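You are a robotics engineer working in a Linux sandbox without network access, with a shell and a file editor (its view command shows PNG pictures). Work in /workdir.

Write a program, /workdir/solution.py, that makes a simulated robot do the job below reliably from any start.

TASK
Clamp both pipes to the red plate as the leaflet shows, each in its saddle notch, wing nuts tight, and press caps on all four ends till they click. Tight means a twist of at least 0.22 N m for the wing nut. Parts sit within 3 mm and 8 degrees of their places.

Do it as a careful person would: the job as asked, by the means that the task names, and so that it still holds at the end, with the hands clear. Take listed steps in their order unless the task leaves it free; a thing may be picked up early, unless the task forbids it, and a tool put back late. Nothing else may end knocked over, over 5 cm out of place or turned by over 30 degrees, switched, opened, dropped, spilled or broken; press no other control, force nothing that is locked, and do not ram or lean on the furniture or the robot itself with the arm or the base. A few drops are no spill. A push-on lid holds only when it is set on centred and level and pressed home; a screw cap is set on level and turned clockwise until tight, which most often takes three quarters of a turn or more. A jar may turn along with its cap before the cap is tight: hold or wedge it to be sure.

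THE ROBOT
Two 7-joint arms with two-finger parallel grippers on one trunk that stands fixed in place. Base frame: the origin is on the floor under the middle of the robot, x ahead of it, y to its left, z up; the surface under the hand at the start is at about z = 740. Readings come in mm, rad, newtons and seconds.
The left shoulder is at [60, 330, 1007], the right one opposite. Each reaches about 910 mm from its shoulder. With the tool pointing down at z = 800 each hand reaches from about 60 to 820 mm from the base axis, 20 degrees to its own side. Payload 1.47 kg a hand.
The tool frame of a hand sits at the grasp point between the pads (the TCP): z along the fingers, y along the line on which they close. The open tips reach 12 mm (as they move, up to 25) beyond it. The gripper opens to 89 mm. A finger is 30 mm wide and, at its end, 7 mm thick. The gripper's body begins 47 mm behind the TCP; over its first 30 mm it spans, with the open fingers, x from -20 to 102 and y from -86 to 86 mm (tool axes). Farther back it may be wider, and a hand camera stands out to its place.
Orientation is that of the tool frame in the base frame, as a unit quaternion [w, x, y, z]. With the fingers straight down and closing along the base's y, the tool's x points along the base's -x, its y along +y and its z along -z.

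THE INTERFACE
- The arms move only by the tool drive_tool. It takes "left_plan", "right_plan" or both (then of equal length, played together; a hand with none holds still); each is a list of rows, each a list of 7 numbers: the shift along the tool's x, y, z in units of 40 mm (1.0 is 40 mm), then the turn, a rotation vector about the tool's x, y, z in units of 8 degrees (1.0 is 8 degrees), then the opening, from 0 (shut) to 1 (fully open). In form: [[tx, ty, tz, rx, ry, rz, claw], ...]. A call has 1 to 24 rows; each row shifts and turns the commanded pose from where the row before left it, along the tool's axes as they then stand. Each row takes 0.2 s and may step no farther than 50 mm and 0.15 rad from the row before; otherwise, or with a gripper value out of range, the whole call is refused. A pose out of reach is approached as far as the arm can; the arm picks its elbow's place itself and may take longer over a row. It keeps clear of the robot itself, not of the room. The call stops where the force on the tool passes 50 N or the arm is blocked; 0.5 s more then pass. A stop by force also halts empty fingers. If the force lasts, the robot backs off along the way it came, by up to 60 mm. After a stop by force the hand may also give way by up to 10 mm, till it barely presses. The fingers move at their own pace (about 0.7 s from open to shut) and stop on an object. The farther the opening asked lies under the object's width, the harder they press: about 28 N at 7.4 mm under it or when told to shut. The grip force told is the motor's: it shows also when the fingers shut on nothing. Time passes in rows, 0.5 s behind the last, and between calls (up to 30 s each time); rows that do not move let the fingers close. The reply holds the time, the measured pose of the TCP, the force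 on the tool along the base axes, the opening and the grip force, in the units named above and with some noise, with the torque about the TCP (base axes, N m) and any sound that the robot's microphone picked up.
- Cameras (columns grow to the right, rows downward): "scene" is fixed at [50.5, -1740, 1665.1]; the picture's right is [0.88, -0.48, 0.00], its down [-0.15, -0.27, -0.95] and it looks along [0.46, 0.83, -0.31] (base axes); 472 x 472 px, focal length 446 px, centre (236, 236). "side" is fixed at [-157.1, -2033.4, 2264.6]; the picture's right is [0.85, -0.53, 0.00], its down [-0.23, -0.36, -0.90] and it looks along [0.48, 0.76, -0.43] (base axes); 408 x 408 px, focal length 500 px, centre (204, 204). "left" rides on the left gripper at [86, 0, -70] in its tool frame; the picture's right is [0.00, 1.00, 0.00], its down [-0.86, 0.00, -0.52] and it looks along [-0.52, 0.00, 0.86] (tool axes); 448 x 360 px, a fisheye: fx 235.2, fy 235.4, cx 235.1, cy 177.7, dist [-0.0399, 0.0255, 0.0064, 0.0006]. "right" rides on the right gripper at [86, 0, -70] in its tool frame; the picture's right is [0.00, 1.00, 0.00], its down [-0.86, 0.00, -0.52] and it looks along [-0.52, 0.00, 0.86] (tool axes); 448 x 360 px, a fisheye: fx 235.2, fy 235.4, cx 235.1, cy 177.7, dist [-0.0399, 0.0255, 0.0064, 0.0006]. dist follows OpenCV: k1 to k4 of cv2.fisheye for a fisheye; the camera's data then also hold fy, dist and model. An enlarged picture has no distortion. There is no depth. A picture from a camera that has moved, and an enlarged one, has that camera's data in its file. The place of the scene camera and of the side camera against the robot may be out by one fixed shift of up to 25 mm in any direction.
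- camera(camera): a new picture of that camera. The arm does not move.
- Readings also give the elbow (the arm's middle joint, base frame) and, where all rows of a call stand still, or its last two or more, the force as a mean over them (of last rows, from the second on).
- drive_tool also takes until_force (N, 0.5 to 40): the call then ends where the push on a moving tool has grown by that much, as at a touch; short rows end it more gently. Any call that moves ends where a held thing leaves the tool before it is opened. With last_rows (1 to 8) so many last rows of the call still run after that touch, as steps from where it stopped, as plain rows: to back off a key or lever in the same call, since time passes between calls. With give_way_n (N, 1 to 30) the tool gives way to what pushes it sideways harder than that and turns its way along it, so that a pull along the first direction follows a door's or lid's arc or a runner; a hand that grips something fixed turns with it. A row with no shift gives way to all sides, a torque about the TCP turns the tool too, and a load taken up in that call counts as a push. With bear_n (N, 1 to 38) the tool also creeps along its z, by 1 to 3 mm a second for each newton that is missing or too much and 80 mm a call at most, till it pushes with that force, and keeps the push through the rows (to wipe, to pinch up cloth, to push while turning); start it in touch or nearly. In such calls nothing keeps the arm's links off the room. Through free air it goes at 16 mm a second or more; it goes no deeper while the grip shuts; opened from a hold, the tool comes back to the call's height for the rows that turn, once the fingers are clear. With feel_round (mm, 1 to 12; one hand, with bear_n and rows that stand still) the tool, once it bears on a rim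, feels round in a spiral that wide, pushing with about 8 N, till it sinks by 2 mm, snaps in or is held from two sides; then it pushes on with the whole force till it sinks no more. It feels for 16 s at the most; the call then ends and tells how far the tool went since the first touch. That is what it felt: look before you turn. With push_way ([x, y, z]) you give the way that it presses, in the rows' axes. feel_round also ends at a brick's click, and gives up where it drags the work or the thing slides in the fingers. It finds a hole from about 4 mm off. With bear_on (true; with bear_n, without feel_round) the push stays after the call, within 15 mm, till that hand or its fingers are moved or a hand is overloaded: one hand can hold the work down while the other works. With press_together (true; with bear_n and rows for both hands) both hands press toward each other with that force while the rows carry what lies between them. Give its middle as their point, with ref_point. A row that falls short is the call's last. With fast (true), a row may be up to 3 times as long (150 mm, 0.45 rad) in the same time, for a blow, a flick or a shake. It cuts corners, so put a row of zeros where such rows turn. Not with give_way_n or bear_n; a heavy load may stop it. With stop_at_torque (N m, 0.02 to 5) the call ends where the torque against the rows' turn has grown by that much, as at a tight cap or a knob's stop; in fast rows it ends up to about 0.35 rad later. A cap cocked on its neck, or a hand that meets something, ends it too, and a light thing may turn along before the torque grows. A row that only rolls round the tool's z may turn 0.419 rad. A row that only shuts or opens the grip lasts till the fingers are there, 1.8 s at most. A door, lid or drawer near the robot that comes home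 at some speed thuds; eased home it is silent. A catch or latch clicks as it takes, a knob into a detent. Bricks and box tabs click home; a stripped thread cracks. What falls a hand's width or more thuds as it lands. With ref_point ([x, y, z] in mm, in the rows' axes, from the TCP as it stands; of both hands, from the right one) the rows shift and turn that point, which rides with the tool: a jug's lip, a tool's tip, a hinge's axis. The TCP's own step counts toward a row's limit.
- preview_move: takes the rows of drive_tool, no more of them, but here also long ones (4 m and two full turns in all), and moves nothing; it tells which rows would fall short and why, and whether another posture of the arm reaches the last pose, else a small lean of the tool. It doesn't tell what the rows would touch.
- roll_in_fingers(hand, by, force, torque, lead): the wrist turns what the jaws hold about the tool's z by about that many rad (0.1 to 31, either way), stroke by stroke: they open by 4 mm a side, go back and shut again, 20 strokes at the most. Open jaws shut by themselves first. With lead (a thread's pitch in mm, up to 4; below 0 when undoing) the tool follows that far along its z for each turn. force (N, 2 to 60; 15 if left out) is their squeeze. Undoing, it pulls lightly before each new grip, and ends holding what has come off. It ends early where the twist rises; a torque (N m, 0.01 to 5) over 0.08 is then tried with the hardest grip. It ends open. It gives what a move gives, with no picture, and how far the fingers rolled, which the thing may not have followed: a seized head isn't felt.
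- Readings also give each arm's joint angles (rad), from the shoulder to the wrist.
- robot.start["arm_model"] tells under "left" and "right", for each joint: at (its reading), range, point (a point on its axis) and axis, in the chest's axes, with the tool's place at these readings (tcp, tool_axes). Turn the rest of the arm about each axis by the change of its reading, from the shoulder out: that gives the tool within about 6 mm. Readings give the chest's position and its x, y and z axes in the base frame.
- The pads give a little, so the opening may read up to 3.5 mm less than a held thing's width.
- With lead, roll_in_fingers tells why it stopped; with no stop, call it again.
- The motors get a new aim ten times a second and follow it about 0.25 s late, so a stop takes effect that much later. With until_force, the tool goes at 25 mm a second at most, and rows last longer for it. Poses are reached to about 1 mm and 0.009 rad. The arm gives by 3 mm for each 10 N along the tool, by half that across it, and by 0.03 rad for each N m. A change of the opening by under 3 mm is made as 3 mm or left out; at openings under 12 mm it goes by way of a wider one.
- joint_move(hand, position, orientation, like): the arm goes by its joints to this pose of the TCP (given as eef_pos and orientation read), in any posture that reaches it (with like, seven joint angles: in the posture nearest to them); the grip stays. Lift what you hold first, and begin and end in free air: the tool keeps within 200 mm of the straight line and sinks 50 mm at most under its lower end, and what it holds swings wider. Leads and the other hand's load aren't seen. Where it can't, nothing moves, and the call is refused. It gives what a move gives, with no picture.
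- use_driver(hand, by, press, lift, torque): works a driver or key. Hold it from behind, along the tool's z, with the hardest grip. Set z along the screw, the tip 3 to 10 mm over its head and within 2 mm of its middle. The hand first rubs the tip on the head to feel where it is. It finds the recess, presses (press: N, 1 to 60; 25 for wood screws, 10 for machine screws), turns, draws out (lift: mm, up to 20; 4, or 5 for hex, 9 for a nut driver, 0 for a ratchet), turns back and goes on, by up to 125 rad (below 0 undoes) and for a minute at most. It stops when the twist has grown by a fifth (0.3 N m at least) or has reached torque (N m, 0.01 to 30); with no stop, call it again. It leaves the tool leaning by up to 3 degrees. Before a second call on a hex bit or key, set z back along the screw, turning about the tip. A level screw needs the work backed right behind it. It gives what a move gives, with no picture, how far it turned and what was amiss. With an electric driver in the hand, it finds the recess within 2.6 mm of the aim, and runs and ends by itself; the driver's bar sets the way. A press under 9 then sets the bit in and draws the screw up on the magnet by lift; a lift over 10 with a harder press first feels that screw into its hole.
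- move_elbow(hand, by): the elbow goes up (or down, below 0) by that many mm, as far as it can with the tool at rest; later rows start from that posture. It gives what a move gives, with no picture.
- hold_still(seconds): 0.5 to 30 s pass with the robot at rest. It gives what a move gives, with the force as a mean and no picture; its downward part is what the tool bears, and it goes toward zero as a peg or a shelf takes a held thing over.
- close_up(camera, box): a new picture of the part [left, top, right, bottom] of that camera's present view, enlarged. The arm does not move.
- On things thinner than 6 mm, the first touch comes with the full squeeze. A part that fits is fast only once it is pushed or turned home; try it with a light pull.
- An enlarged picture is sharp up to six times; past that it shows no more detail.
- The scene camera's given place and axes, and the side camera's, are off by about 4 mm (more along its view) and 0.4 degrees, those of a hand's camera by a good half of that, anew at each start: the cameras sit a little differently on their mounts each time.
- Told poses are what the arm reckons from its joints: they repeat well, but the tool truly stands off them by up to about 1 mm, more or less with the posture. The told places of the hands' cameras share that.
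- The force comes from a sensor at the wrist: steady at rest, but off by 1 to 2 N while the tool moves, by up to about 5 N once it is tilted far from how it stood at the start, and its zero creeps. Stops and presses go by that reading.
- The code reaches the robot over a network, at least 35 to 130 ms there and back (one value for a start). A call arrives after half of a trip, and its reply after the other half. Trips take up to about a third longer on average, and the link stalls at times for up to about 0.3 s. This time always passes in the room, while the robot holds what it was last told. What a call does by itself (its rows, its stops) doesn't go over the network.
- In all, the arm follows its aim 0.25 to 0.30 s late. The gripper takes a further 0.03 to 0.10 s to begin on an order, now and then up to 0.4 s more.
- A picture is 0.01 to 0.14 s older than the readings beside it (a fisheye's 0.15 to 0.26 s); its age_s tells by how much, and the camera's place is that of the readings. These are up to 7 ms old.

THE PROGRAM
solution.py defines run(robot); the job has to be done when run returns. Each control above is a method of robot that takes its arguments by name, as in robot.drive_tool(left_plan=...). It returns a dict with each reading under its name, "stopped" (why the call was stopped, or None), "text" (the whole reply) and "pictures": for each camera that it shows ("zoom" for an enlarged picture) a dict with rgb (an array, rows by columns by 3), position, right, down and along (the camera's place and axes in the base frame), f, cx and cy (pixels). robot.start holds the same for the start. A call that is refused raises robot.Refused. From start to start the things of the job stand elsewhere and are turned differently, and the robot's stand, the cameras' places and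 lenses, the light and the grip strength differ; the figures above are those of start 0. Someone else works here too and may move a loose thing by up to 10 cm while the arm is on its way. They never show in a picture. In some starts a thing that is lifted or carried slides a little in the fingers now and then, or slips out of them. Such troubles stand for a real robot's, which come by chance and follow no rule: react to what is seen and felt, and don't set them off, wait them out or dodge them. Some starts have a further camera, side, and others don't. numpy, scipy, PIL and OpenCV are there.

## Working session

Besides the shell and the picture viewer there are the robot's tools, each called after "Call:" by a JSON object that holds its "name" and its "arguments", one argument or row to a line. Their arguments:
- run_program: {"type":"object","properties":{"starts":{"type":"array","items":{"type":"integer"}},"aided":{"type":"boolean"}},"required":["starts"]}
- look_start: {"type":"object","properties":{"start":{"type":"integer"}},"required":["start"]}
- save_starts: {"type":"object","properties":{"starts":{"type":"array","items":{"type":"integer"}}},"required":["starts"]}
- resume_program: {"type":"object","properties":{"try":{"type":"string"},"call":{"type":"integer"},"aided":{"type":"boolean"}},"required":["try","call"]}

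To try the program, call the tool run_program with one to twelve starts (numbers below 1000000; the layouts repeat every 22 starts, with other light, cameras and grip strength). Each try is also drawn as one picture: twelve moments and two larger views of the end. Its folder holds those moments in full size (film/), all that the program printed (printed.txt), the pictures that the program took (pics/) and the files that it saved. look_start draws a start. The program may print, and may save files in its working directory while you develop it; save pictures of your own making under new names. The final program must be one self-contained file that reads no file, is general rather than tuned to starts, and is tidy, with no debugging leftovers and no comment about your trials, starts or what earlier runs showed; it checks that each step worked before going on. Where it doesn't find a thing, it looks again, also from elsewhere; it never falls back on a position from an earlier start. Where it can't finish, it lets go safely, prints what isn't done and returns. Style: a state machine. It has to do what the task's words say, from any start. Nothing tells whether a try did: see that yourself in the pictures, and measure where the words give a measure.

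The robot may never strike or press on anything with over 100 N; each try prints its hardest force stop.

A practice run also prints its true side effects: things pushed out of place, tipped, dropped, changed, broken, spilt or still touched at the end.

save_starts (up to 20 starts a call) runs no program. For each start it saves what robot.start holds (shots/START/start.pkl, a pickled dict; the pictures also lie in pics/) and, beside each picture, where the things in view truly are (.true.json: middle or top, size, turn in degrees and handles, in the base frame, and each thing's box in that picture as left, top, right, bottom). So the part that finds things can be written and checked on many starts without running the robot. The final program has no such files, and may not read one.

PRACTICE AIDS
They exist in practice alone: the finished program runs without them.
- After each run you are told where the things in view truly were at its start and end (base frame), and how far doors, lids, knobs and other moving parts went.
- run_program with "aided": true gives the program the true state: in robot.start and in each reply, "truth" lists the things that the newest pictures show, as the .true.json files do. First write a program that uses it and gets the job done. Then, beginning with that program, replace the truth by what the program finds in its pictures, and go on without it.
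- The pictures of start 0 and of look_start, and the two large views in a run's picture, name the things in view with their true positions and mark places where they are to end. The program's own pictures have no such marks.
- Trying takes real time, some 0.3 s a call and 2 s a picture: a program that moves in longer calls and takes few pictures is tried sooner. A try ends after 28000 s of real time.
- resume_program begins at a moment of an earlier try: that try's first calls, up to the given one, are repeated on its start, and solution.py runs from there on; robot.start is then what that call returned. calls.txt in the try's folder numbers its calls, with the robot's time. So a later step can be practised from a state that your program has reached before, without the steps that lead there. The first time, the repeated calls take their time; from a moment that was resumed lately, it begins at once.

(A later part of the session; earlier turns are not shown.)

```bash
cd /workdir; cat src/d_kinds.py
```

```text
# ---------------------------------------------------------------- the kinds of parts

# The doubt in a part's shift and turn.
ON_A_LEVEL = (6, 6, 1, 1e-6, 1e-6, 0.15)
ANYHOW = (5, 5, 5, 0.2, 0.2, 0.2)


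def patches(plan, mask, area):
    """The middles of the mask's patches of about that area; a patch of two or three times as much is split."""
    labels, count = ndimage.label(mask > 0.5)
    shares = np.bincount(labels.ravel(), minlength=count + 1) * plan.cell ** 2 / area
    middles = []
    for label in 1 + np.flatnonzero((shares[1:] > 0.3) & (shares[1:] < 3.5)):
        points = plan.points[labels == label]
        along = points @ np.linalg.eigh(np.cov(points.T))[1][:, -1]
        pieces = np.array_split(points[along.argsort()], max(1, int(shares[label] + 0.25)))
        middles += [piece.mean(axis=0) for piece in pieces]
    return middles


def bearing(vector):
    return np.arctan2(vector[1], vector[0])


def unit(vector):
    return np.asarray(vector, float) / norm(vector)


def distinct(items, alike):
    """The items, without those that are like an earlier one."""
    kept = []
    for item in items:
        if not any(alike(item, other) for other in kept):
            kept.append(item)
            yield item


class Kind:
    """What a kind of part looks like, how it comes to rest and where it can be gripped."""

    name = ''
    shapes = []
    colour = ''
    area = 0.0
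    rests = [(np.eye(4), np.pi)]    # poses on a level surface, each with the turn after which it looks the same
    pinches = []                    # lines along which the fingers can close on it: middle, direction, width
    least_score = 0.6
    spacing = 25.0                  # the least distance between two such parts
    rack_height, least_wood = 0.0, 1.0          # how high it lies on the rack, and how much wood then shows round it
    view_height, view_ahead = 170.0, 25.0       # where the camera goes for a close look

    def __init__(self):
        self.cloud = wireframe([solid for shape in self.shapes for solid in shape.solids])
        self.marks = self.shapes                # the shapes whose outline is sharp against the table
        self.telling = corners(self.shapes)     # what has to show for the part to be spotted

    @property
    def radius(self):
        return np.linalg.norm(corners(self.marks) - self.middle(np.eye(4)), axis=1).max()

    def middle(self, pose):
        return corners(self.marks, pose).mean(axis=0)

    def underside(self, pose):
        return corners(self.shapes, pose)[:, 2].min()

    def ground(self, view, point):
        """The point of the plate, the rack or the table on which a thing seen at the point would lie."""
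        plate = view.arm.plate
        wood = sample(view.mask('yellow'), view.project(point + np.r_[ring(22), ring(30)])).mean() > self.least_wood
        on_plate = over_plate(plate, along_sight(view, point, at(plate)[2]), -2)
        level, half = at(plate)[2] if on_plate else view.arm.table + self.rack_height * wood, self.middle(self.rests[0][0])[2]
        return along_sight(view, point, level + half) - (0, 0, half)

    def spot(self, plan):
        """Rough poses of such parts in the plan, each with a score."""
        found = []
        for middle in patches(plan, plan.mask(self.colour), self.area):
            ground = self.ground(plan.view, middle)
            found.append(max((recognise(plan.view, self.colour, ground, 14, self.shapes, raised(rest, ground[2]),
                                        np.arange(0, period, 10 * DEG)) for rest, period in self.rests),
                             key=lambda entry: entry[0]))
        return [(score, pose) for score, pose in found if score > self.least_score]

    def variants(self, pose):
        """The poses that a part spotted in that pose may really have."""
        return [pose]

    def seek(self, views, near, known, close):
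        """Likely poses of such a part that lies anyhow near the point, best first."""
        if close:
            found = hunt(views, self.shapes, self.colour, near, 12, near[2] + np.arange(-12, 13, 4), attitudes(22.5 * DEG), known, 64)
        else:
            found = hunt(views, self.shapes, self.colour, near, 115, views[0].arm.table + np.arange(4, 85, 8), attitudes(36 * DEG), known, 100)
        dev_note('seek', *[score for score, _ in found[:3]])
        return [self.righted(pose) for score, pose in found if score > 0.45]

    def measure(self, views, guess):
        """The exact pose of a part that lies anyhow, and how well it matches the views."""
        middle = shift(*self.middle(np.eye(4)))
        pose, support = fit([shape.moved(inv(middle)) for shape in self.marks], views, guess @ middle, ANYHOW, (5, 3, 1.5, 1))
        return self.righted(pose @ inv(middle)), support

    def righted(self, pose):
        """The same pose, told with the z axis as high as the part's symmetry allows."""
        return pose

    def settled(self, pose):
        """Roughly the pose that the part takes when it is let go while touching a level."""
        pose = self.righted(pose)
        if tilt(pose) > UPRIGHT:
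            return pose
        return shift(*at(pose)[:2], self.underside(pose) - self.underside(np.eye(4))) @ turn(z=heading(pose))

    def seats(self, place):
        """The poses in which the part can be set on its place."""
        return [place, place @ turn(z=np.pi)]

    def drags(self, pose):
        """Ways to set the shut fingertips on the part's top, to draw it over the table."""
        cloud = carry(pose, self.cloud)
        top = cloud[cloud[:, 2] > cloud[:, 2].max() - 0.5]
        middle = top.mean(axis=0)
        grips = [grasp(point, quarters * np.pi / 2, 0, 0, offset, cost=8 + quarters % 2 + norm(point - middle) / 10)
                 for point in distinct(sorted(top, key=lambda point: norm(point - middle)), lambda a, b: norm(a - b) < 15)
                 for quarters in (2, 0, 1, 3) for offset in (7, -7)]
        return [grip._replace(tool=inv(pose) @ grip.tool) for grip in grips]

    def clasps(self, pose):
        """Further grips, from several sides, for a part that lies askew or hemmed in."""
        grips = []
        for (point, direction, width), side in itertools.product(self.pinches, (1, -1)):
            across, point = side * pose[:3, :3] @ unit(direction), carry(pose, point)
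            slope = np.arcsin(np.clip(across[2], -1, 1))
            if abs(slope) < 42 * DEG:
                hand = upright(point, bearing(across) - np.pi / 2) @ turn(x=-slope)
                for lean, offset, depth in itertools.product((0, 25, 45, -18), (0, -7, 7, -11, 11), (7, 3)):
                    tool = hand @ turn(y=lean * DEG) @ shift(-offset, 0, depth - tip_reach(width))
                    short = max(0.0, self.underside(pose) + 0.6 - lowest(tool, width)) / -tool[2, 2]
                    if depth - short > (1 if depth > 5 else 2.9):
                        cost = 2 + abs(slope) / (12 * DEG) + abs(lean) / 15 + abs(offset) / 4 + (7 - depth + short) / 2
                        grips.append(Grip(inv(pose) @ tool @ shift(z=-short), width, cost))
        return grips


class Saddle(Kind):
    colour = 'green'
    area = 2500.0
    pinches = [((0, y, 6.8), direction, width) for y, direction, width in (
        (0, (0, 1, 0), 67.7), (0, (1, 0, 0), 30.2), (22, (1, 0, 0), 30.2), (-22, (1, 0, 0), 30.2), (0, (0, 0, 1), 13.6))]

    def __init__(self, name, notches_up):
        self.name, self.notches_up = name, notches_up
        self.shapes = [saddle_shape().moved(np.eye(4) if notches_up else shift(z=SADDLE_HEIGHT) @ turn(y=np.pi))]
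        super().__init__()

    def stripes(self, view, pose):
        """How unevenly the top is lit along its length: notches show as stripes."""
        along = np.linspace(-28, 28, 57)
        lines = [carry(pose, np.c_[np.full(57, x), along, np.full(57, 12.0)]) for x in (-8, 8)]
        light = np.mean([sample(view.layer('light'), view.project(line)) for line in lines], axis=0)
        return np.std(light - np.polyval(np.polyfit(along, light, 2), along)) / light.mean()

    def spot(self, plan):
        return [(score, pose) for score, pose in super().spot(plan)
                if (self.stripes(plan.view, pose) > 0.027) == self.notches_up]

    def grips(self, pose):
        top = (0, 0, SADDLE_HEIGHT)
        ends = [grasp(top, yaw, 67.7, 11, offset, cost=abs(offset) / 5) for yaw in (0, np.pi) for offset in (0, -9, 9)]
        return ends + [grasp(top, yaw, 30.2, 11 if self.notches_up else 5.5, offset, cost=1 + abs(offset) / 5)
                       for yaw in (-np.pi / 2, np.pi / 2) for offset in (0, -10, 10, -20, 20)]


class Nut(Kind):
    name = 'wing nut'
    shapes = [nut_shape()]
    colour = 'yellow'
    area = 420.0
    on_hub, on_wings = (shift(z=z) @ turn(y=slant * DEG) @ shift(z=-10) for z, slant in ((7.5, 92), (6.8, 122)))
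    rests = [(on_hub, 2 * np.pi), (np.eye(4), np.pi)]
    pinches = [((0, 0, 15), (0, 1, 0), 38.6), ((0, 0, 4), (1, 0, 0), 16.4), ((0, 0, 5.6), (0, 0, 1), 15.6)]
    least_score = 0.45
    spacing = 16.0

    def variants(self, pose):
        if tilt(pose) < UPRIGHT:
            return [pose]
        ground = shift(*carry(pose, (0, 0, 10))[:2], self.underside(pose) + 0.5) @ turn(z=bearing(pose[:3, 2]))
        return [ground @ self.on_hub, ground @ self.on_wings]

    def grips(self, pose):
        """Standing, it is taken by the tips or flats of its wings; lying flat, across its outline."""
        if tilt(pose) < UPRIGHT:
            return [grasp((0, 0, 15), yaw, 38.6, 11) for yaw in (0, np.pi)] + self.flats(7.3)
        if abs(pose[2, 1]) > 0.15 or abs(pose[2, 2]) > 0.6:
            return []
        outline, tips = self.shapes[0].corners * (0, 1, 1), self.underside(pose) + 1
        grips = [grasp((*carry(pose, (0, 0, 10))[:2], tips), bearing(pose[:3, 2]) + flip, 20, 0, offset, cost=3 + abs(offset) / 5)
                 for flip in (np.pi / 2, -np.pi / 2) for offset in (0, -9, 9)]
        for skew in np.array([0, 12, -12, 24, -24, 55, -55, 72, -72]) * DEG:
            across, along = np.array([0, np.cos(skew), np.sin(skew)]), np.array([0, -np.sin(skew), np.cos(skew)])
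            a, b = outline[np.argsort(outline @ across)[[0, -1]]]
            stagger = abs((b - a) @ along) / 2
            middle = (*carry(pose, (a + b) / 2)[:2], tips)
            grips += [grasp(middle, bearing(pose[:3, :3] @ along) + flip, (b - a) @ across, 0, offset,
                            cost=abs(offset + 5) / 5 + stagger)
                      for flip in (np.pi, 0) for offset in (-5, -10, 3, 7, 11) if abs(offset) + stagger < 13.5]
        return [grip._replace(tool=inv(pose) @ grip.tool) for grip in grips]

    def flats(self, depth):
        return [grasp((0, 0, 20), yaw, 4.4, depth, cost=6) for yaw in (np.pi / 2, -np.pi / 2)]

    def seats(self, place):
        return [raised(place, STUD_TOP - STACK_TOP) @ turn(z=yaw * DEG) for yaw in range(0, 360, 45)]


class Cap(Kind):
    """Its frame lies in its middle, with x toward the open end."""

    name = 'cap'
    shapes = [Shape('yellow', [carry(ALONG_X, np.r_[rod(10.45, -9.6, 9.6), rod(9.9, -10.2, 10.2)])])]
    colour = 'cap'
    area = 480.0
    rests = [(shift(z=10.5), np.pi)]
    pinches = [((0, 0, 0), direction, 21) for direction in ((0, 1, 0), (0, 1, 1), (0, 0, 1), (0, -1, 1), (1, 0, 0))]
    rack_height, least_wood = 6.5, 0.45

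    def spot(self, plan):
        """Which end is open does not show from above; until it is seen, it is taken to be the far one."""
        return [(score, pose if pose[0, 0] > 0 else pose @ turn(z=np.pi)) for score, pose in super().spot(plan)]

    def right_way_round(self, view, pose):
        """Whether the end that faces the camera is open or shut as the pose has it."""
        end = np.sign((at(view.pose) - at(pose)) @ pose[:3, 0])
        inner, rim = (sample(view.layer('light'), view.project(carry(pose @ ALONG_X, ring(radius, 10 * end, 36))))
                      for radius in (6.5, 8.9))
        dev_note('mouth', end, float(np.median(np.abs(np.log(inner / rim)))))
        return (np.median(np.abs(np.log(inner / rim))) > 0.05) == (end > 0)

    def righted(self, pose):
        return pose @ turn(x=np.arctan2(-pose[2, 1], pose[2, 2]))

    def grips(self, pose):
        return [grasp((0, 0, 0), yaw, 21, 5.5, offset) for yaw, offset in ((0, -9.5), (np.pi, 9.5))]

    def seats(self, place):
        return [place]


class Cover(Kind):
    name = 'cover plate'
    shapes = [Shape('any', [slab(15, 34.3, 0, COVER_HEIGHT)])]
    colour = 'plain'
    pinches = [((0, y, COVER_HEIGHT / 2), direction, width) for y, direction, width in (
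        (0, (0, 1, 0), 68.6), (0, (1, 0, 0), 30), (22, (1, 0, 0), 30), (-22, (1, 0, 0), 30), (0, (0, 0, 1), 4.5))]
    least_score = 0.62
    rack_height, least_wood = 15.5, 0.04

    def __init__(self):
        super().__init__()
        self.marks = [Shape('any', [outline]) for outline in (slab(14.85, 34.05, COVER_HEIGHT, COVER_HEIGHT),
                                                              ring(4.7, COVER_HEIGHT))]

    def spot(self, plan):
        """Steel may look like the table, so a cover is found by its dark hole, its straight edges and its even top."""
        view = plan.view
        light = np.log(plan.redraw(view.layer('light')) + 0.02)
        hole = cv2.GaussianBlur(light, (0, 0), 7 / plan.cell) - cv2.GaussianBlur(light, (0, 0), 2 / plan.cell)
        peaks = (hole == ndimage.maximum_filter(hole, 9)) & (hole > 0.15) & plan.valid
        plain, found = view.mask('plain'), []
        for point in plan.points[peaks]:
            ground = shift(*self.ground(view, point))
            rim = view.project(self.middle(ground) + ring(10))
            shade = sample(view.layer('light'), np.r_[view.project([self.middle(ground)]), rim])
            if sample(plain, rim).mean() > 0.85 and shade[0] < 0.8 * shade[1:].min():
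                poses = [ground @ turn(z=yaw) for yaw in np.arange(0, 180, 3) * DEG]
                pose = max(poses, key=lambda pose: self.edged(view, pose))
                found.append((self.edged(view, pose) - 2.5 * max(0, self.mottled(view, pose) - 0.06), pose))
        return [(score, pose) for score, pose in found if score > self.least_score]

    def edged(self, view, pose):
        """How clearly the picture changes across the edges of a cover in that pose."""
        points = [(x, y, COVER_HEIGHT) for x in (-15, 15) for y in np.linspace(-30, 30, 11)]
        points += [(x, y, COVER_HEIGHT) for y in (-34.3, 34.3) for x in np.linspace(-11, 11, 4)]
        outward = np.array(points) * (np.abs(points) >= (15, 34, np.inf)) / (15, 34.3, 1)
        shades = np.array([[sample(channel, view.project(carry(pose, points + outward * offset)))
                            for channel in cv2.split(view.balanced())] for offset in (-3, -1, 1, 3)])
        return float(np.tanh(np.abs(shades[1:] - shades[0]).mean(axis=1).max(axis=0) / 0.11).mean())

    def mottled(self, view, pose):
        """How unevenly the top of a cover in that pose is lit."""
        points = np.array([point for point in grid((-10, 10), (-28, 28), COVER_HEIGHT, 5) if norm(point[:2]) > 9])
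        light = np.log(sample(view.layer('light'), view.project(carry(pose, points))) + 0.02)
        return float(np.std(light - points @ np.linalg.lstsq(points, light, rcond=None)[0]))

    def righted(self, pose):
        return pose if pose[2, 2] > 0 else pose @ shift(z=COVER_HEIGHT) @ turn(y=np.pi)

    def grips(self, pose):
        return [grasp((0, 0, COVER_HEIGHT), quarters * np.pi / 2, 30 if quarters % 2 else 68.6, depth,
                      cost=quarters % 2 + 2 * (7 - depth)) for quarters in range(4) for depth in (7, 4.4)]


class Pipe(Kind):
    spacing = 2000.0
    view_height, view_ahead = 270.0, 70.0

    def __init__(self, name, half_span, depth, bend, holds):
        self.name, self.half_span, self.depth, self.holds = name, half_span, depth, holds
        self.shapes = pipe_shapes(half_span, depth, bend)
        super().__init__()
        self.marks = self.shapes[:1]
        self.telling = block((-10, 70), (-half_span - 16, half_span + 16), (0,))

    def hexagons(self, pose):
        return carry(pose, [(0, self.half_span, 0), (0, -self.half_span, 0)])

    def pairs(self, brass):
        """The poses that put the pipe's hexagons on two of the points."""
        return [shift(*(a + b) / 2) @ turn(z=bearing(b - a) - np.pi / 2) @ turn(x=np.arcsin(unit(b - a)[2]))
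                for a, b in itertools.permutations(brass, 2) if abs(norm(b - a) - 2 * self.half_span) < 7]

    def spot(self, plan):
        """A pipe is a pair of brass hexagons, the right way apart, with a shiny leg behind each."""
        view = plan.view
        brass = [along_sight(view, point, view.arm.table + 13) for point in patches(plan, plan.mask('yellow'), 450)]
        poses = [raised(pose, -2) @ turn(y=3 / self.depth) for pose in self.pairs(brass)]
        found = [(min(self.shiny(view, pose, side) for side in (-1, 1)), pose) for pose in poses]
        return [(score, pose) for score, pose in found if score > self.least_score]

    def shiny(self, view, pose, side):
        """The share of a leg that shows brighter than what lies beside it."""
        across = np.arange(-16, 17, 2.0)
        points = carry(pose, [(x, side * self.half_span + y, 0) for x in np.linspace(15, 100, 10) for y in across])
        shade = sample(view.layer('steel'), view.project(points)).reshape(10, -1)
        seen = view.shows(points).reshape(10, -1).all(axis=1)
        shines = shade[:, 3:-3].max(axis=1) > 1.25 * np.maximum(shade[:, 0], shade[:, -1])
        return shines[seen].sum() / max(seen.sum(), 4)

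    def seek(self, views, near, known, close):
        """The hexagons are found in space first, and then the slope of the legs."""
        table, others, brass = views[0].arm.table, cKDTree(known), []
        masks = [cv2.GaussianBlur(view.mask('yellow'), (0, 0), 6 * view.focal[0] / norm(at(view.pose) - near)) for view in views]
        for view in views:
            plan = Plan(view, table + 35, near[:2] - 220, near[:2] + 220, 1.5)
            for point in patches(plan, plan.mask('yellow'), 400):
                sight = along_sight(view, point, table + np.arange(8, 100.0)[:, None])
                votes = np.mean([sample(mask, other.project(sight)) for other, mask in zip(views, masks)], axis=0)
                brass.append((votes.max(), sight[votes.argmax()]))
        brass = [point for votes, point in sorted(brass, key=lambda entry: -entry[0])
                 if votes > 0.4 and others.query(point)[0] > 12]
        poses = [pose @ turn(y=slope * DEG) for pose in self.pairs(list(distinct(brass, lambda a, b: norm(a - b) < 12)))
                 for slope in range(-30, 31, 3)]
        found = [(np.mean([agreement(self.shapes[1:], view, pose, 3) for view in views]), pose)
                 for pose in poses if self.underside(pose) > table - 6]
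        found.sort(key=lambda entry: -entry[0])
        dev_note('seek', len(brass), *[float(score) for score, _ in found[:3]])
        return [pose for score, pose in found]

    def measure(self, views, guess):
        pose, support = fit(self.shapes, views, guess, (4, 4, 4, 0.05, 0.05, 0.05), (4, 2, 1))
        return pose, (2 * support + np.mean([agreement(self.marks, view, pose, 1) for view in views])) / 3

    def drags(self, pose):
        return []

    def grips(self, pose):
        return [grasp((x, side * self.half_span, 0), np.pi, 16, 7, lean=lean * DEG, cost=cost)
                for side in (1, -1) for cost, x in enumerate(self.holds) for lean in (0, 15, 30)]

    def seats(self, place):
        return [place]


UPRIGHT = 35 * DEG      # tilted less, a part falls back onto its foot
LOWER, UPPER = Saddle('lower saddle', True), Saddle('upper saddle', False)
INNER, OUTER = Pipe('inner pipe', 65, 140, 30, (36,)), Pipe('outer pipe', 105, 180.6, 48, (110, 32))
COVER, NUT, CAP = Cover(), Nut(), Cap()
PIPES = (INNER, OUTER)
KINDS = (INNER, OUTER, LOWER, UPPER, COVER, CAP, NUT)


class Part:
    """A part in a pose, spotted with that score from that far away; view is the close picture that it was measured in."""

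    def __init__(self, kind, pose, score=1.0, distance=0.0, view=None):
        self.kind, self.pose, self.score, self.distance, self.view = kind, pose, score, distance, view

    @property
    def cloud(self):
        return carry(self.pose, self.kind.cloud)

    @property
    def middle(self):
        return self.kind.middle(self.pose)

    @property
    def doubtful(self):
        return self.score < self.kind.least_score + 0.15

    def seen_by(self, arm):
        return self.view is not None and self.view.arm is arm


# A kind of part and its place on the plate.
Step = namedtuple('Step', 'kind place')

PIPE_PLACE = shift(-117.5, 0, 17)
CAP_ON_TOP = 21.35      # how far above a hexagon's middle that of a cap lies when it rests on it
CAP_HOME = -18.7        # from the middle of a hexagon to that of its cap
CLEAR_THE_WAY = Step(None, None)
STEPS = ([Step(LOWER, raised(stud, PAD_TOP)) for stud in STUDS]
         + [Step(INNER, PIPE_PLACE), Step(OUTER, PIPE_PLACE)]
         + [Step(UPPER, raised(stud, STACK_TOP - COVER_HEIGHT - SADDLE_HEIGHT)) for stud in STUDS]
         + [Step(COVER, raised(stud, STACK_TOP - COVER_HEIGHT)) for stud in STUDS]
         + [Step(NUT, raised(stud, STACK_TOP)) for stud in STUDS]
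         + [Step(CAP, PIPE_PLACE @ shift(CAP_HOME, y)) for y in (105, 65, -65, -105)])
FINISHED_CLOUD = np.vstack([carry(step.place, step.kind.cloud) for step in STEPS])
```

```bash
cd /workdir; cat src/e_bench.py src/f_plan.py
```

```text
# ---------------------------------------------------------------- the bench

TABLE_TINT = (0.9, 1.0, 1.06)
TRAVEL_HEIGHT = 125.0
FRONT = -190.0      # how far before the plate's middle a part may be put
LEAFLET_CLOUD = grid((0, 150), (-212, 212), 0, 6) @ [[1, 0, 260 / 150], [0, 1, 0], [0, 0, 1]]


def find_plate(view):
    """A rough pose of the plate from the red patch in the view; its size tells its height."""
    level = 766.0
    for _ in range(2):
        plan = Plan(view, level, (350, -350), (850, 350), 2.0)
        patch = plan.largest(plan.mask('red') > 0.5)[:, :2].astype(np.float32)
        if len(patch) < 5000:
            return None
        middle, sides, angle = cv2.minAreaRect(patch)
        scale = 270.2 / max(sides)
        eye = at(view.pose)
        centre = eye + (np.r_[middle, level] - eye) * scale
        level = centre[2]
    if abs(min(sides) * scale - 177) > 10:
        return None
    return shift(*centre) @ turn(z=(angle * DEG + np.pi / 4) % (np.pi / 2) - np.pi / 4)


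def find_leaflet(view):
    """The pose of the middle of the leaflet's foot, from the white margin along it."""
    margin = [Shape('paper', [block((0, 15), (-212, 212), (0,))])]
    score, foot = recognise(view, 'paper', carry(view.arm.plate, (150, 0, 0)), np.array([110, 250]), margin,
                            shift(z=view.arm.table), np.arange(-16, 17, 2) * DEG, 3.0)
    return foot if score > 0.15 else None


def calibrate(arm, plate, height):
    """Measure the plate and the camera's true seat on the hand, from pictures of the plate and the fingers."""
    views = []
    for twist in (130, 45, -45, -130):
        point = carry(plate, (-20, 0, height))
        arm.move(arm.within_reach(upright(point, arm.easy_yaw(point) + arm.side * twist * DEG)))
        views.append(arm.zoom(corners(PLATE, plate)))
    plate, _ = fit(PLATE, views[:1], plate, (10, 10, 10, 1e-6, 1e-6, 0.05), (12, 6, 3))
    arm.move(upright(carry(plate, (-60, arm.side * 330, 175)), np.pi))
    sightings = list(itertools.product(views, PLATE))
    for opening in (60, 25):
        arm.grip(opening)
        arm.rest()
        fingers = finger_shape(arm.opening)
        sightings.append((arm.zoom(carry(arm.aim, fingers.corners[fingers.corners[:, 2] > -5]), 12), fingers))

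    def unpack(x):
        return MOUNT @ shift(*x[:3]) @ turn(*x[3:6]), nudge(plate, np.r_[x[6:9], 0, 0, x[9]])

    def placing(x):
        mount, pose = unpack(x)
        return [inv(mount) if shape.colour == 'dark' else inv(view.tool @ mount) @ pose for view, shape in sightings]

    x, support = align(sightings, placing, (4, 4, 6, 0.01, 0.01, 0.01, 10, 10, 10, 0.03), (8, 5, 3, 2, 1.2, 1))
    if support < 0.45:
        raise Trouble('the pictures of the plate and the fingers do not agree')
    arm.mount, arm.plate = unpack(x)


def off_sight(view, point, others):
    """How near the line of sight through the point passes to the nearest of the others."""
    eye = at(view.pose)
    return np.linalg.norm(np.cross(others - eye, (point - eye) / norm(point - eye)), axis=1).min()


class Bench:
    """What is known to lie on the table, and the ways over it."""

    def __init__(self, robot):
        self.arms = self.left, self.right = Arm(robot, 'left'), Arm(robot, 'right')
        self.leaflet = None
        self.rack = np.zeros((0, 3))
        self.loose = []
        self.mounted = []
        self.tried_grips = []

    @property
    def plate(self):
        return self.left.plate

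    @property
    def table(self):
        return self.left.table

    def assembly(self):
        return np.vstack([carry(self.plate, PLATE_CLOUD), self.leaflet] + [part.cloud for part in self.mounted])

    def obstacles(self, besides=None):
        return np.vstack([self.assembly(), self.rack] + [part.cloud for part in self.loose if part is not besides])

    def parts(self, kind):
        return [part for part in self.loose if part.kind is kind]

    def wanted(self, kind):
        """How many parts of the kind are not yet mounted."""
        return sum(step.kind is kind for step in STEPS) - sum(part.kind is kind for part in self.mounted)

    def in_the_way(self, part):
        """Whether the part has to be moved while it can still be gripped."""
        room = cKDTree(carry(self.plate, FINISHED_CLOUD)[:, :2]).query(part.middle[:2])[0]
        return room < {NUT: 60 if tilt(part.pose) > UPRIGHT else 38, COVER: 42, UPPER: 42}.get(part.kind, 0)

    def nearest_arm(self, point):
        return self.left if point[1] > 0 else self.right

    def free_spots(self, besides, room):
        """Points of the table with so much room round them, now and when the job is done."""
        spots = carry(self.plate, grid((FRONT, 60), (-480, 480), -PLATE_HEIGHT, 20))
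        taken = [self.obstacles(besides), carry(self.plate, FINISHED_CLOUD)]
        taken += [carry(pipe.pose, grid((0, 140), (-65, 65), 0, 20)) for pipe in self.parts(INNER) + self.parts(OUTER)]
        return spots[cKDTree(np.vstack(taken)[:, :2]).query(spots[:, :2])[0] > room]

    def acquaint(self, arm, height):
        """Let the arm find the plate and calibrate its camera."""
        for x, y, z in ((600, 110, 1070), (540, 0, 1040), (650, 220, 1060)):
            arm.move(arm.within_reach(upright((x, arm.side * y, z), np.pi)), opening=FULL_OPENING)
            view = arm.look()
            plan = Plan(view, 740, (400, -300), (700, 300), 4.0)
            arm.grey = np.float32(np.median(plan.redraw(view.rgb)[plan.valid & (plan.mask('red') < 0.1)], axis=0) / TABLE_TINT)
            view.layers.clear()
            plate = find_plate(view)
            if plate is not None:
                calibrate(arm, plate, height)
                return self.touch_plate(arm)
        raise Trouble('the plate was not found')

    def touch_plate(self, arm):
        """The fingertips tell the plate's height more exactly than the camera, whose seat is set right by it."""
        tool = upright(carry(arm.plate, (-45, 0, tip_reach(0))), np.pi)
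        arm.move(at_height(tool, at(arm.aim)[2]), raised(tool, 30), opening=0)
        arm.move(raised(tool, 6), step=10)
        error = at(arm.touch_down(12))[2] - at(tool)[2]
        dev_note('plate touch', error)
        if abs(error) < 3:
            arm.plate, arm.mount = raised(arm.plate, error), raised(arm.mount, -error)
        arm.move(raised(tool, 150))

    def locate_leaflet(self, arm):
        for x, y in ((-30, 0), (-60, 80), (0, -80)):
            point = carry(arm.plate, (x, y, 310))
            arm.move(arm.within_reach(upright(point, arm.easy_yaw(point) - arm.side * 130 * DEG)), opening=FULL_OPENING)
            foot = find_leaflet(arm.look())
            if foot is not None:
                self.leaflet = carry(foot, LEAFLET_CLOUD)
                return
        raise Trouble('the leaflet was not found')

    def travel(self, arm, goal, load=None, opening=None):
        """Take the hand, and the points of its load, to the goal: over all parts and round the leaflet."""
        hang = 0 if load is None else max(at(pose)[2] - carry(pose, load)[:, 2].min() - 30 for pose in (arm.aim, goal))
        height = max(self.table + TRAVEL_HEIGHT + max(hang, 0), min(at(arm.aim)[2], at(goal)[2]))
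        up, over = (at_height(pose, max(height, at(pose)[2])) for pose in (arm.aim, goal))
        poses, paper = arm.between(up, over, 12), cKDTree(self.leaflet)
        near = any(clearance(pose, FULL_OPENING, self.leaflet) < 12
                   or load is not None and paper.query(carry(pose, load))[0].min() < 15 for pose in poses)
        front = self.leaflet[:, 0].min() - 90
        way = [up] + [shift(x=min(0, front - at(pose)[0])) @ pose for pose in (up, over) if near] + [over]
        if load is None:
            arm.move(*way, goal, opening=opening)
        else:
            poses = arm.path(way, 20, up)
            points = np.r_[load, wireframe([block(*box.T) for box in hand_boxes(arm.opening)])]
            heights = ndimage.maximum_filter1d(self.least_heights(poses, points), 3)
            heights[-1] = max(heights[-1], at(goal)[2])
            arm.move(*map(at_height, poses, heights), goal, step=22)

    def least_heights(self, poses, points):
        """How low each tool pose may lie for the points to clear everything; a load kept low cannot fall far."""
        def cells(points):
            return tuple(np.clip((points[:, :2] + (0, 1000)) / 4, 0, 499).astype(int).T)

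        things = self.obstacles()
        unboxed = [part.cloud[:, 2].max() for part in self.loose if part.kind is not CAP]
        tops = np.full((500, 500), min(max(unboxed, default=self.table), self.table + 25))
        np.maximum.at(tops, cells(things), things[:, 2])
        tops = ndimage.maximum_filter(tops, 9) + 10
        return np.array([at(pose)[2] + (tops[cells(carry(pose, points))] - carry(pose, points)[:, 2]).max() for pose in poses])

    def park(self, arm):
        """Go as far toward home as the arm's posture allows, and the rest of the way by the joints."""
        if not arm.parked:
            high = at_height(arm.aim, max(at(arm.aim)[2], self.table + 180))
            goals = (arm.home, shift(at(arm.home)[0] - at(high)[0]) @ high)
            with contextlib.suppress(Trouble):
                self.travel(arm, next((goal for goal in goals if arm.reaches(high, goal)), high))
            arm.unwind()

    def retire(self, arm):
        """Open the hand, draw it back from wherever it is, and park it."""
        if not arm.parked:
            arm.grip(arm.opening + 8)
            back = arm.aim @ shift(z=-30)
            arm.follow(arm.path([back, at_height(back, max(at(back)[2], self.table + 180))], 20))
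            arm.aim = arm.measured()
            self.park(arm)

    def call(self, arm):
        """Make room for the arm."""
        self.park(self.right if arm is self.left else self.left)

    def hover(self, arm, goal):
        """Bring the open hand as near to the goal as its reach and the leaflet allow."""
        self.call(arm)
        goal = arm.within_reach(goal)
        while clearance(goal, FULL_OPENING, self.leaflet) < 15:
            goal = shift(-10) @ goal
        if not arm.parked and not arm.reaches(goal):
            self.park(arm)
        self.travel(arm, goal, opening=FULL_OPENING)

    def overlook(self, arm, point, height):
        """Bring the camera to that height over the point, with the hand on the robot's side of it."""
        self.hover(arm, upright((point[0] - at(MOUNT)[0], point[1], self.table + height + at(MOUNT)[2]), np.pi))

    def circle(self, arm, point, span):
        """Pictures from three sides of all that lies within span of the point."""
        sighted, views = carry(MOUNT, (0, 0, np.clip(2.3 * span, 215, 420))), []
        for twist in np.copysign(115 * DEG, arm.twist(arm.aim)) * np.array([1, 0, -1]):
            self.hover(arm, upright(point, arm.easy_yaw(point) + twist) @ shift(*-sighted))
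            views.append(arm.zoom([point], span))
        return views

    def find(self, arm, kind, near, guesses):
        """A part that lies anyhow near the point, or None. The guesses are poses to be tried first."""
        known = self.lookalike_edges(kind.shapes[0].colour)

        def rough_poses():
            yield from guesses
            yield from kind.seek(self.circle(arm, near, kind.radius + 115), near, known, close=False)

        for guess in itertools.islice(distinct(rough_poses(), lambda a, b: norm(kind.middle(a) - kind.middle(b)) < 20), 3):
            middle = kind.middle(guess)
            views = self.circle(arm, middle, kind.radius + 25)
            poses = distinct([guess] + kind.seek(views, middle, known, close=True),
                             lambda a, b: gap(a, b)[0] < 8 and gap(a, b)[1] < 25 * DEG)
            fits = [kind.measure(views, pose) for pose in itertools.islice(poses, 8)]
            dev_note('fits', *[f'{support:.2f}' for _, support in fits])
            for pose, support in sorted(fits, key=lambda entry: -entry[1])[:1]:
                part = Part(kind, pose, view=views[1])
                if support > 0.45 and self.believable(part, views):
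                    return part
        return None

    def believable(self, part, views):
        """Whether each of the part's marks shows well in some view, and it is neither a known part nor a drawing."""
        others = [other.middle for other in self.loose + self.mounted if other.kind not in PIPES]
        return (all(norm(other - part.middle) > 6 for other in others)
                and cKDTree(self.leaflet).query(part.middle)[0] > 12
                and all(max(agreement([mark], view, part.pose, 1) for view in views) > 0.5 for mark in part.kind.marks))

    def lookalike_edges(self, colour):
        """Points on the known things that show edges in that colour."""
        points = [self.leaflet, self.rack] + [carry(self.plate, PLATE_EDGES)] * (colour == 'any')
        return np.vstack(points + [wireframe(shape.moved(part.pose).solids) for part in self.loose + self.mounted
                                   for shape in part.kind.shapes if colour in ('any', shape.colour)])

    def survey(self, turn_number):
        """Look the whole table over; each turn does so from other places."""
        x, y = at(self.plate)[:2] + ((0, 0), (-40, 50), (30, -50))[turn_number % 3]
        for arm in sorted(self.arms, key=lambda arm: arm.parked):
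            for ahead, aside in ((140, 130), (-40, 110), (-40, 370), (140, 370)):
                self.overlook(arm, (x + ahead, y + arm.side * aside), 335)
                self.notice(arm.look())
        if not len(self.rack):
            self.rack = np.vstack([self.rack] + [carry(at_height(part.pose, self.table), grid((-31, 31), (-31, 31), 6.5, 5))
                                                 for part in self.parts(CAP) + self.parts(COVER)])

    def notice(self, view, kinds=KINDS, close=False):
        """Add the parts that show in the view; a close view overrules earlier sightings and drops the doubtful ones."""
        eye = at(view.pose)
        reach = 1.3 * (eye[2] - self.table)
        plan = Plan(view, self.table + 10, np.maximum(eye[:2] - reach, (230, -720)), eye[:2] + (reach / 3, reach), 1.5)
        for part in self.loose[:] if close else ():
            if norm((eye - part.middle)[:2]) < 0.6 * reach and view.shows(carry(part.pose, part.kind.telling), 8).all():
                part.distance = np.inf
                if part.doubtful:
                    self.loose.remove(part)
        for kind in filter(self.wanted, kinds):
            for score, pose in sorted(kind.spot(plan), key=lambda entry: -entry[0]):
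                hidden = not view.shows(carry(pose, kind.telling), 8).all()
                part = Part(kind, pose, score, norm(eye - at(pose)) + 300 * hidden)
                same = [other for other in self.loose if norm(other.middle - part.middle)
                        < (kind.spacing if other.kind is kind else min(kind.spacing, other.kind.spacing, 25))]
                if (all(type(other.kind) is type(kind) and part.distance < other.distance - 5 for other in same)
                        and off_sight(view, part.middle, self.lookalikes(kind)) > 14):
                    self.loose = [other for other in self.loose if other not in same] + [part]
        others = cKDTree(self.lookalikes(NUT))
        self.loose = [part for part in self.loose if part.kind is not NUT or others.query(part.middle)[0] > 20]
        for kind in kinds:
            surplus = sorted(self.parts(kind), key=lambda part: -part.score)[self.wanted(kind):]
            self.loose = [part for part in self.loose if not (part in surplus and part.doubtful)]

    def lookalikes(self, kind):
        """Points on things that might be mistaken for a loose part of that kind."""
        points = [self.leaflet] + [carry(self.plate @ stud, block((0,), (0,), range(0, 50, 7))) for stud in STUDS]
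        points += [part.middle for part in self.mounted]
        if kind is NUT:
            points += [part.middle + ring(14, -8, 8) for part in self.parts(CAP)]
        if kind in (NUT, CAP):
            points += [part.kind.hexagons(part.pose) for part in self.loose + self.mounted if part.kind in PIPES]
            points += [part.kind.hexagons(part.pose @ shift(CAP_HOME)) for part in self.mounted if part.kind in PIPES]
        return np.vstack(points)


# ---------------------------------------------------------------- choosing grips

# An arm's grip on a part, approached with the fingers slack wider than the part.
Hold = namedtuple('Hold', 'arm grip slack cost')
# The holds to take a part with, the pose to bring it to, and the state that does so.
Move = namedtuple('Move', 'holds goal state')

STAND_OFF = 36.0
PIPE_TILT = 70 * DEG


def swung_up(hold, pose):
    """Poses that swing the inner pipe's held leg up round the other: so tipped, it does not turn in one hand."""
    side = np.sign(at(hold.grip.tool)[1])
    free_leg = shift(y=-side * INNER.half_span)
    return [pose @ free_leg @ turn(x=angle) @ inv(free_leg)
            for angle in np.linspace(side * 4 * DEG, side * PIPE_TILT - np.arcsin(pose[2, 1]), 9)]


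class Planner:
    """The ways to move a loose part toward its place on the plate or, without a place, out of the way."""

    def __init__(self, bench, part, place=None):
        self.bench, self.part, self.kind, self.place = bench, part, part.kind, place
        self.obstacles = bench.obstacles(part)
        ready = place is not None and (tilt(part.pose) < UPRIGHT or self.kind in PIPES)
        self.at_once = self.direct(part.pose) if ready else []

    def moves(self):
        """All of them, best first; a part under the plate's edge is slid out rather than lifted."""
        pose, kind = self.part.pose, self.kind
        slides = (move for grips in (kind.grips(pose) + kind.drags(pose), kind.clasps(pose))
                  for move in itertools.islice(self.slides(self.holds(pose, grips)), 4))
        return itertools.chain(slides, self.lifts()) if self.overhung(pose) else itertools.chain(self.lifts(), slides)

    def lifts(self):
        pose = self.part.pose
        yield from self.at_once[:6]
        for grips in () if self.kind in PIPES else (self.kind.grips, self.kind.clasps):
            holds = self.holds(pose, grips(pose))
            if tilt(pose) > 8 * DEG:
                yield from itertools.islice(self.tippings(holds), 8)
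            yield from itertools.islice(self.relays(holds), 4)

    def overhung(self, pose):
        cloud = carry(pose, self.kind.cloud)
        return (over_plate(self.bench.plate, cloud, 2) & (cloud[:, 2] < self.bench.table + 15)).any()

    def room(self, tool, *openings):
        """How near the hand comes to the table or an obstacle."""
        return min(min(clearance(tool, opening, self.obstacles), 7 * (lowest(tool, opening) - self.bench.table + 1))
                   for opening in openings)

    def holds(self, pose, grips):
        """The holds that can be taken on the part in that pose, cheapest first."""
        holds = []
        for grip in sorted(grips, key=lambda grip: grip.cost):
            tool = pose @ grip.tool
            back = tool @ shift(z=-STAND_OFF)
            approach = [tool @ shift(z=-STAND_OFF / 2), back, raised(back, 30)] if tool[2, 2] > -0.99 else []
            arms = [arm for arm in self.bench.arms if arm.strain(tool) < 1
                    and not (self.kind is OUTER and at(grip.tool)[1] * arm.side < 0)]
            failures = sum(gap(tool, other)[0] < 8 and gap(tool, other)[1] < 15 * DEG for other in self.bench.tried_grips)
            for slack in (14, 7) if arms and len(holds) < 80 else ():
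                room = self.room(tool, grip.width, grip.width + slack)
                if room > 0.8 and all(self.room(pose, grip.width + slack) > 0.8 for pose in approach):
                    cost = grip.cost + max(0, 6 - room) + (14 - slack) / 3 + 5 * failures
                    holds += [Hold(arm, grip, slack, cost + 3 * arm.strain(tool) + 3 * (not self.part.seen_by(arm)))
                              for arm in arms]
        return sorted(holds, key=lambda hold: hold.cost)

    def cost(self, hold, goal, least_room):
        """What it costs to bring the part to the goal with that hold; infinite where it cannot be done."""
        tool, width = goal @ hold.grip.tool, hold.grip.width
        if hold.arm.strain(tool) > 1 or self.room(tool, width, width + 8) < least_room:
            return np.inf
        return hold.cost + 3 * hold.arm.strain(tool)

    def direct(self, pose):
        """The ways from that pose straight to the place, best first; the outer pipe takes both hands."""
        def cost(hold, goal):
            poses = [goal] + [swung_up(hold, end)[-1] for end in (pose, goal) if self.kind is INNER]
            return max(self.cost(hold, each, 0.2) for each in poses)

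        ways = sorted(((cost(hold, goal), hold, goal) for hold in self.holds(pose, self.kind.grips(pose))
                       for goal in self.kind.seats(hold.arm.plate @ self.place)), key=lambda way: way[0])
        state = {INNER: 'lay_pipe', OUTER: 'lay_pipe', NUT: 'start_nut', CAP: 'start_cap'}.get(self.kind, 'slip_on')
        moves = [Move([hold], goal, state) for total, hold, goal in ways if total < np.inf]
        if self.kind is OUTER:
            lefts, rights = ([move for move in moves if move.holds[0].arm is arm][:2] for arm in self.bench.arms)
            return [Move(left.holds + right.holds, left.goal, state) for left in lefts for right in rights]
        return moves

    def landing(self, hold, spot, tool):
        """The pose in which the part, or the fingertips just below it, touch down at the spot, with the tool turned as given."""
        pose = tool @ inv(hold.grip.tool)
        bottom = self.kind.underside(pose) - np.clip(self.kind.underside(pose) - lowest(tool, hold.grip.width), 0, 3)
        return shift(*(spot - (*self.kind.middle(pose)[:2], bottom))) @ pose

    def tippings(self, holds):
        """Ways to lean the hand over so that the part falls onto its foot or, if it is upside down, onto its side."""
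        ways, spots = [], self.bench.free_spots(self.part, 45)
        for hold, lean in itertools.product(holds, np.arange(-15, 66, 5) * DEG):
            tool = upright((0, 0, 0), np.pi) @ turn(y=lean)
            pose = self.landing(hold, np.zeros(3), tool)
            slant = tilt(self.kind.righted(pose))
            if lowest(pose @ hold.grip.tool, hold.grip.width) > 1:
                if slant < UPRIGHT:
                    ways.append((hold.cost + slant / (5 * DEG), hold, tool))
                elif tilt(self.part.pose) > 107 * DEG and abs(slant - 96 * DEG) < 20 * DEG:
                    ways.append((hold.cost + 20 + abs(slant - 96 * DEG) / (3 * DEG), hold, tool))
        for _, hold, tool in distinct(sorted(ways, key=lambda way: way[0]), lambda a, b: a[1].arm is b[1].arm):
            shoulder = hold.arm.shoulder
            near = [spot for spot in spots if 380 < norm(spot[:2] - shoulder) < 640]
            for spot in sorted(near, key=lambda spot: norm(spot[:2] - (430, 0)))[:160:2]:
                goals = (self.landing(hold, spot, turn(z=bearing(spot[:2] - shoulder) + swing * DEG) @ tool)
                         for swing in (45, -45, 70, -70))
                yield from itertools.islice((Move([hold], goal, 'set_down') for goal in goals
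                                             if self.cost(hold, goal, 10) < np.inf), 1)

    def relays(self, holds):
        """Ways to a free spot; a part that stands there must be able to go straight on to its place."""
        bench, onward = self.bench, self.place is not None and tilt(self.part.pose) < UPRIGHT
        spots = sorted(bench.free_spots(self.part, 50), key=lambda spot: norm(spot[:2] - (400, 0)))[:60:2]
        if onward and self.kind is not CAP and not any(over_plate(bench.plate, part.middle) for part in bench.loose):
            spots.insert(0, carry(bench.plate, (-45, 0, 0)))
        for hold, spot, yaw in itertools.product(holds[:3], spots, (np.pi, np.pi / 2, -np.pi / 2)):
            tool = self.part.pose @ hold.grip.tool
            goal = self.landing(hold, spot, turn(z=yaw - heading(tool)) @ tool)
            if self.cost(hold, goal, 2) < np.inf and (not onward or self.direct(self.kind.settled(goal))):
                yield Move([hold], goal, 'set_down')

    def slides(self, holds):
        """Ways to slide the part over the table: a pipe to where it can be taken to its place, others into the open."""
        def handy(goal):
            if self.kind in PIPES:
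                return not self.overhung(goal) and self.direct(goal)
            return room(goal) > 20 and self.kind.middle(goal)[0] > at(self.bench.plate)[0] + FRONT

        def room(goal):
            return tree.query(carry(goal, self.kind.cloud[::3]))[0].min()

        pose, tree = self.part.pose, cKDTree(self.obstacles)
        if self.kind not in PIPES and self.kind.underside(pose) > self.bench.table + 4:
            return
        least = min(8, room(pose) - 1)
        ways = np.array([(x, y, 0, 0, 0, -share * heading(pose))
                         for x in range(-90, 61, 15) for y in range(-120, 121, 15) for share in {0, self.kind in PIPES}])
        for hold, way in itertools.product(holds[:2], sorted(ways, key=lambda way: norm(way * (1.5, 1, 0, 0, 0, 100)))):
            poses = [nudge(pose, way * share) for share in np.linspace(0, 1 + 12 / max(norm(way), 1), 7)[1:]]
            if (all(room(each) > least for each in poses) and self.cost(hold, poses[-1], 3) < np.inf
                    and all(self.cost(hold, each, 0) < np.inf for each in poses)
                    and handy(nudge(pose, way)) and handy(poses[-1])):
                yield Move([hold], poses[-1], 'slide' if hold.grip.width else 'drag')

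    def within_joint_limits(self, move):
        """Whether the arm gets through the move from the posture that it is in."""
        hold, ends = move.holds[0], (self.part.pose, move.goal)
        if self.kind is INNER and move.state == 'lay_pipe':
            between = [swung_up(hold, pose)[-1] for pose in ends]
        else:
            between = [at_height(pose, self.bench.table + 100) for pose in ends]
        return hold.arm.reaches(*(pose @ hold.grip.tool for pose in (raised(ends[0], 100), ends[0], *between, ends[1])))
```

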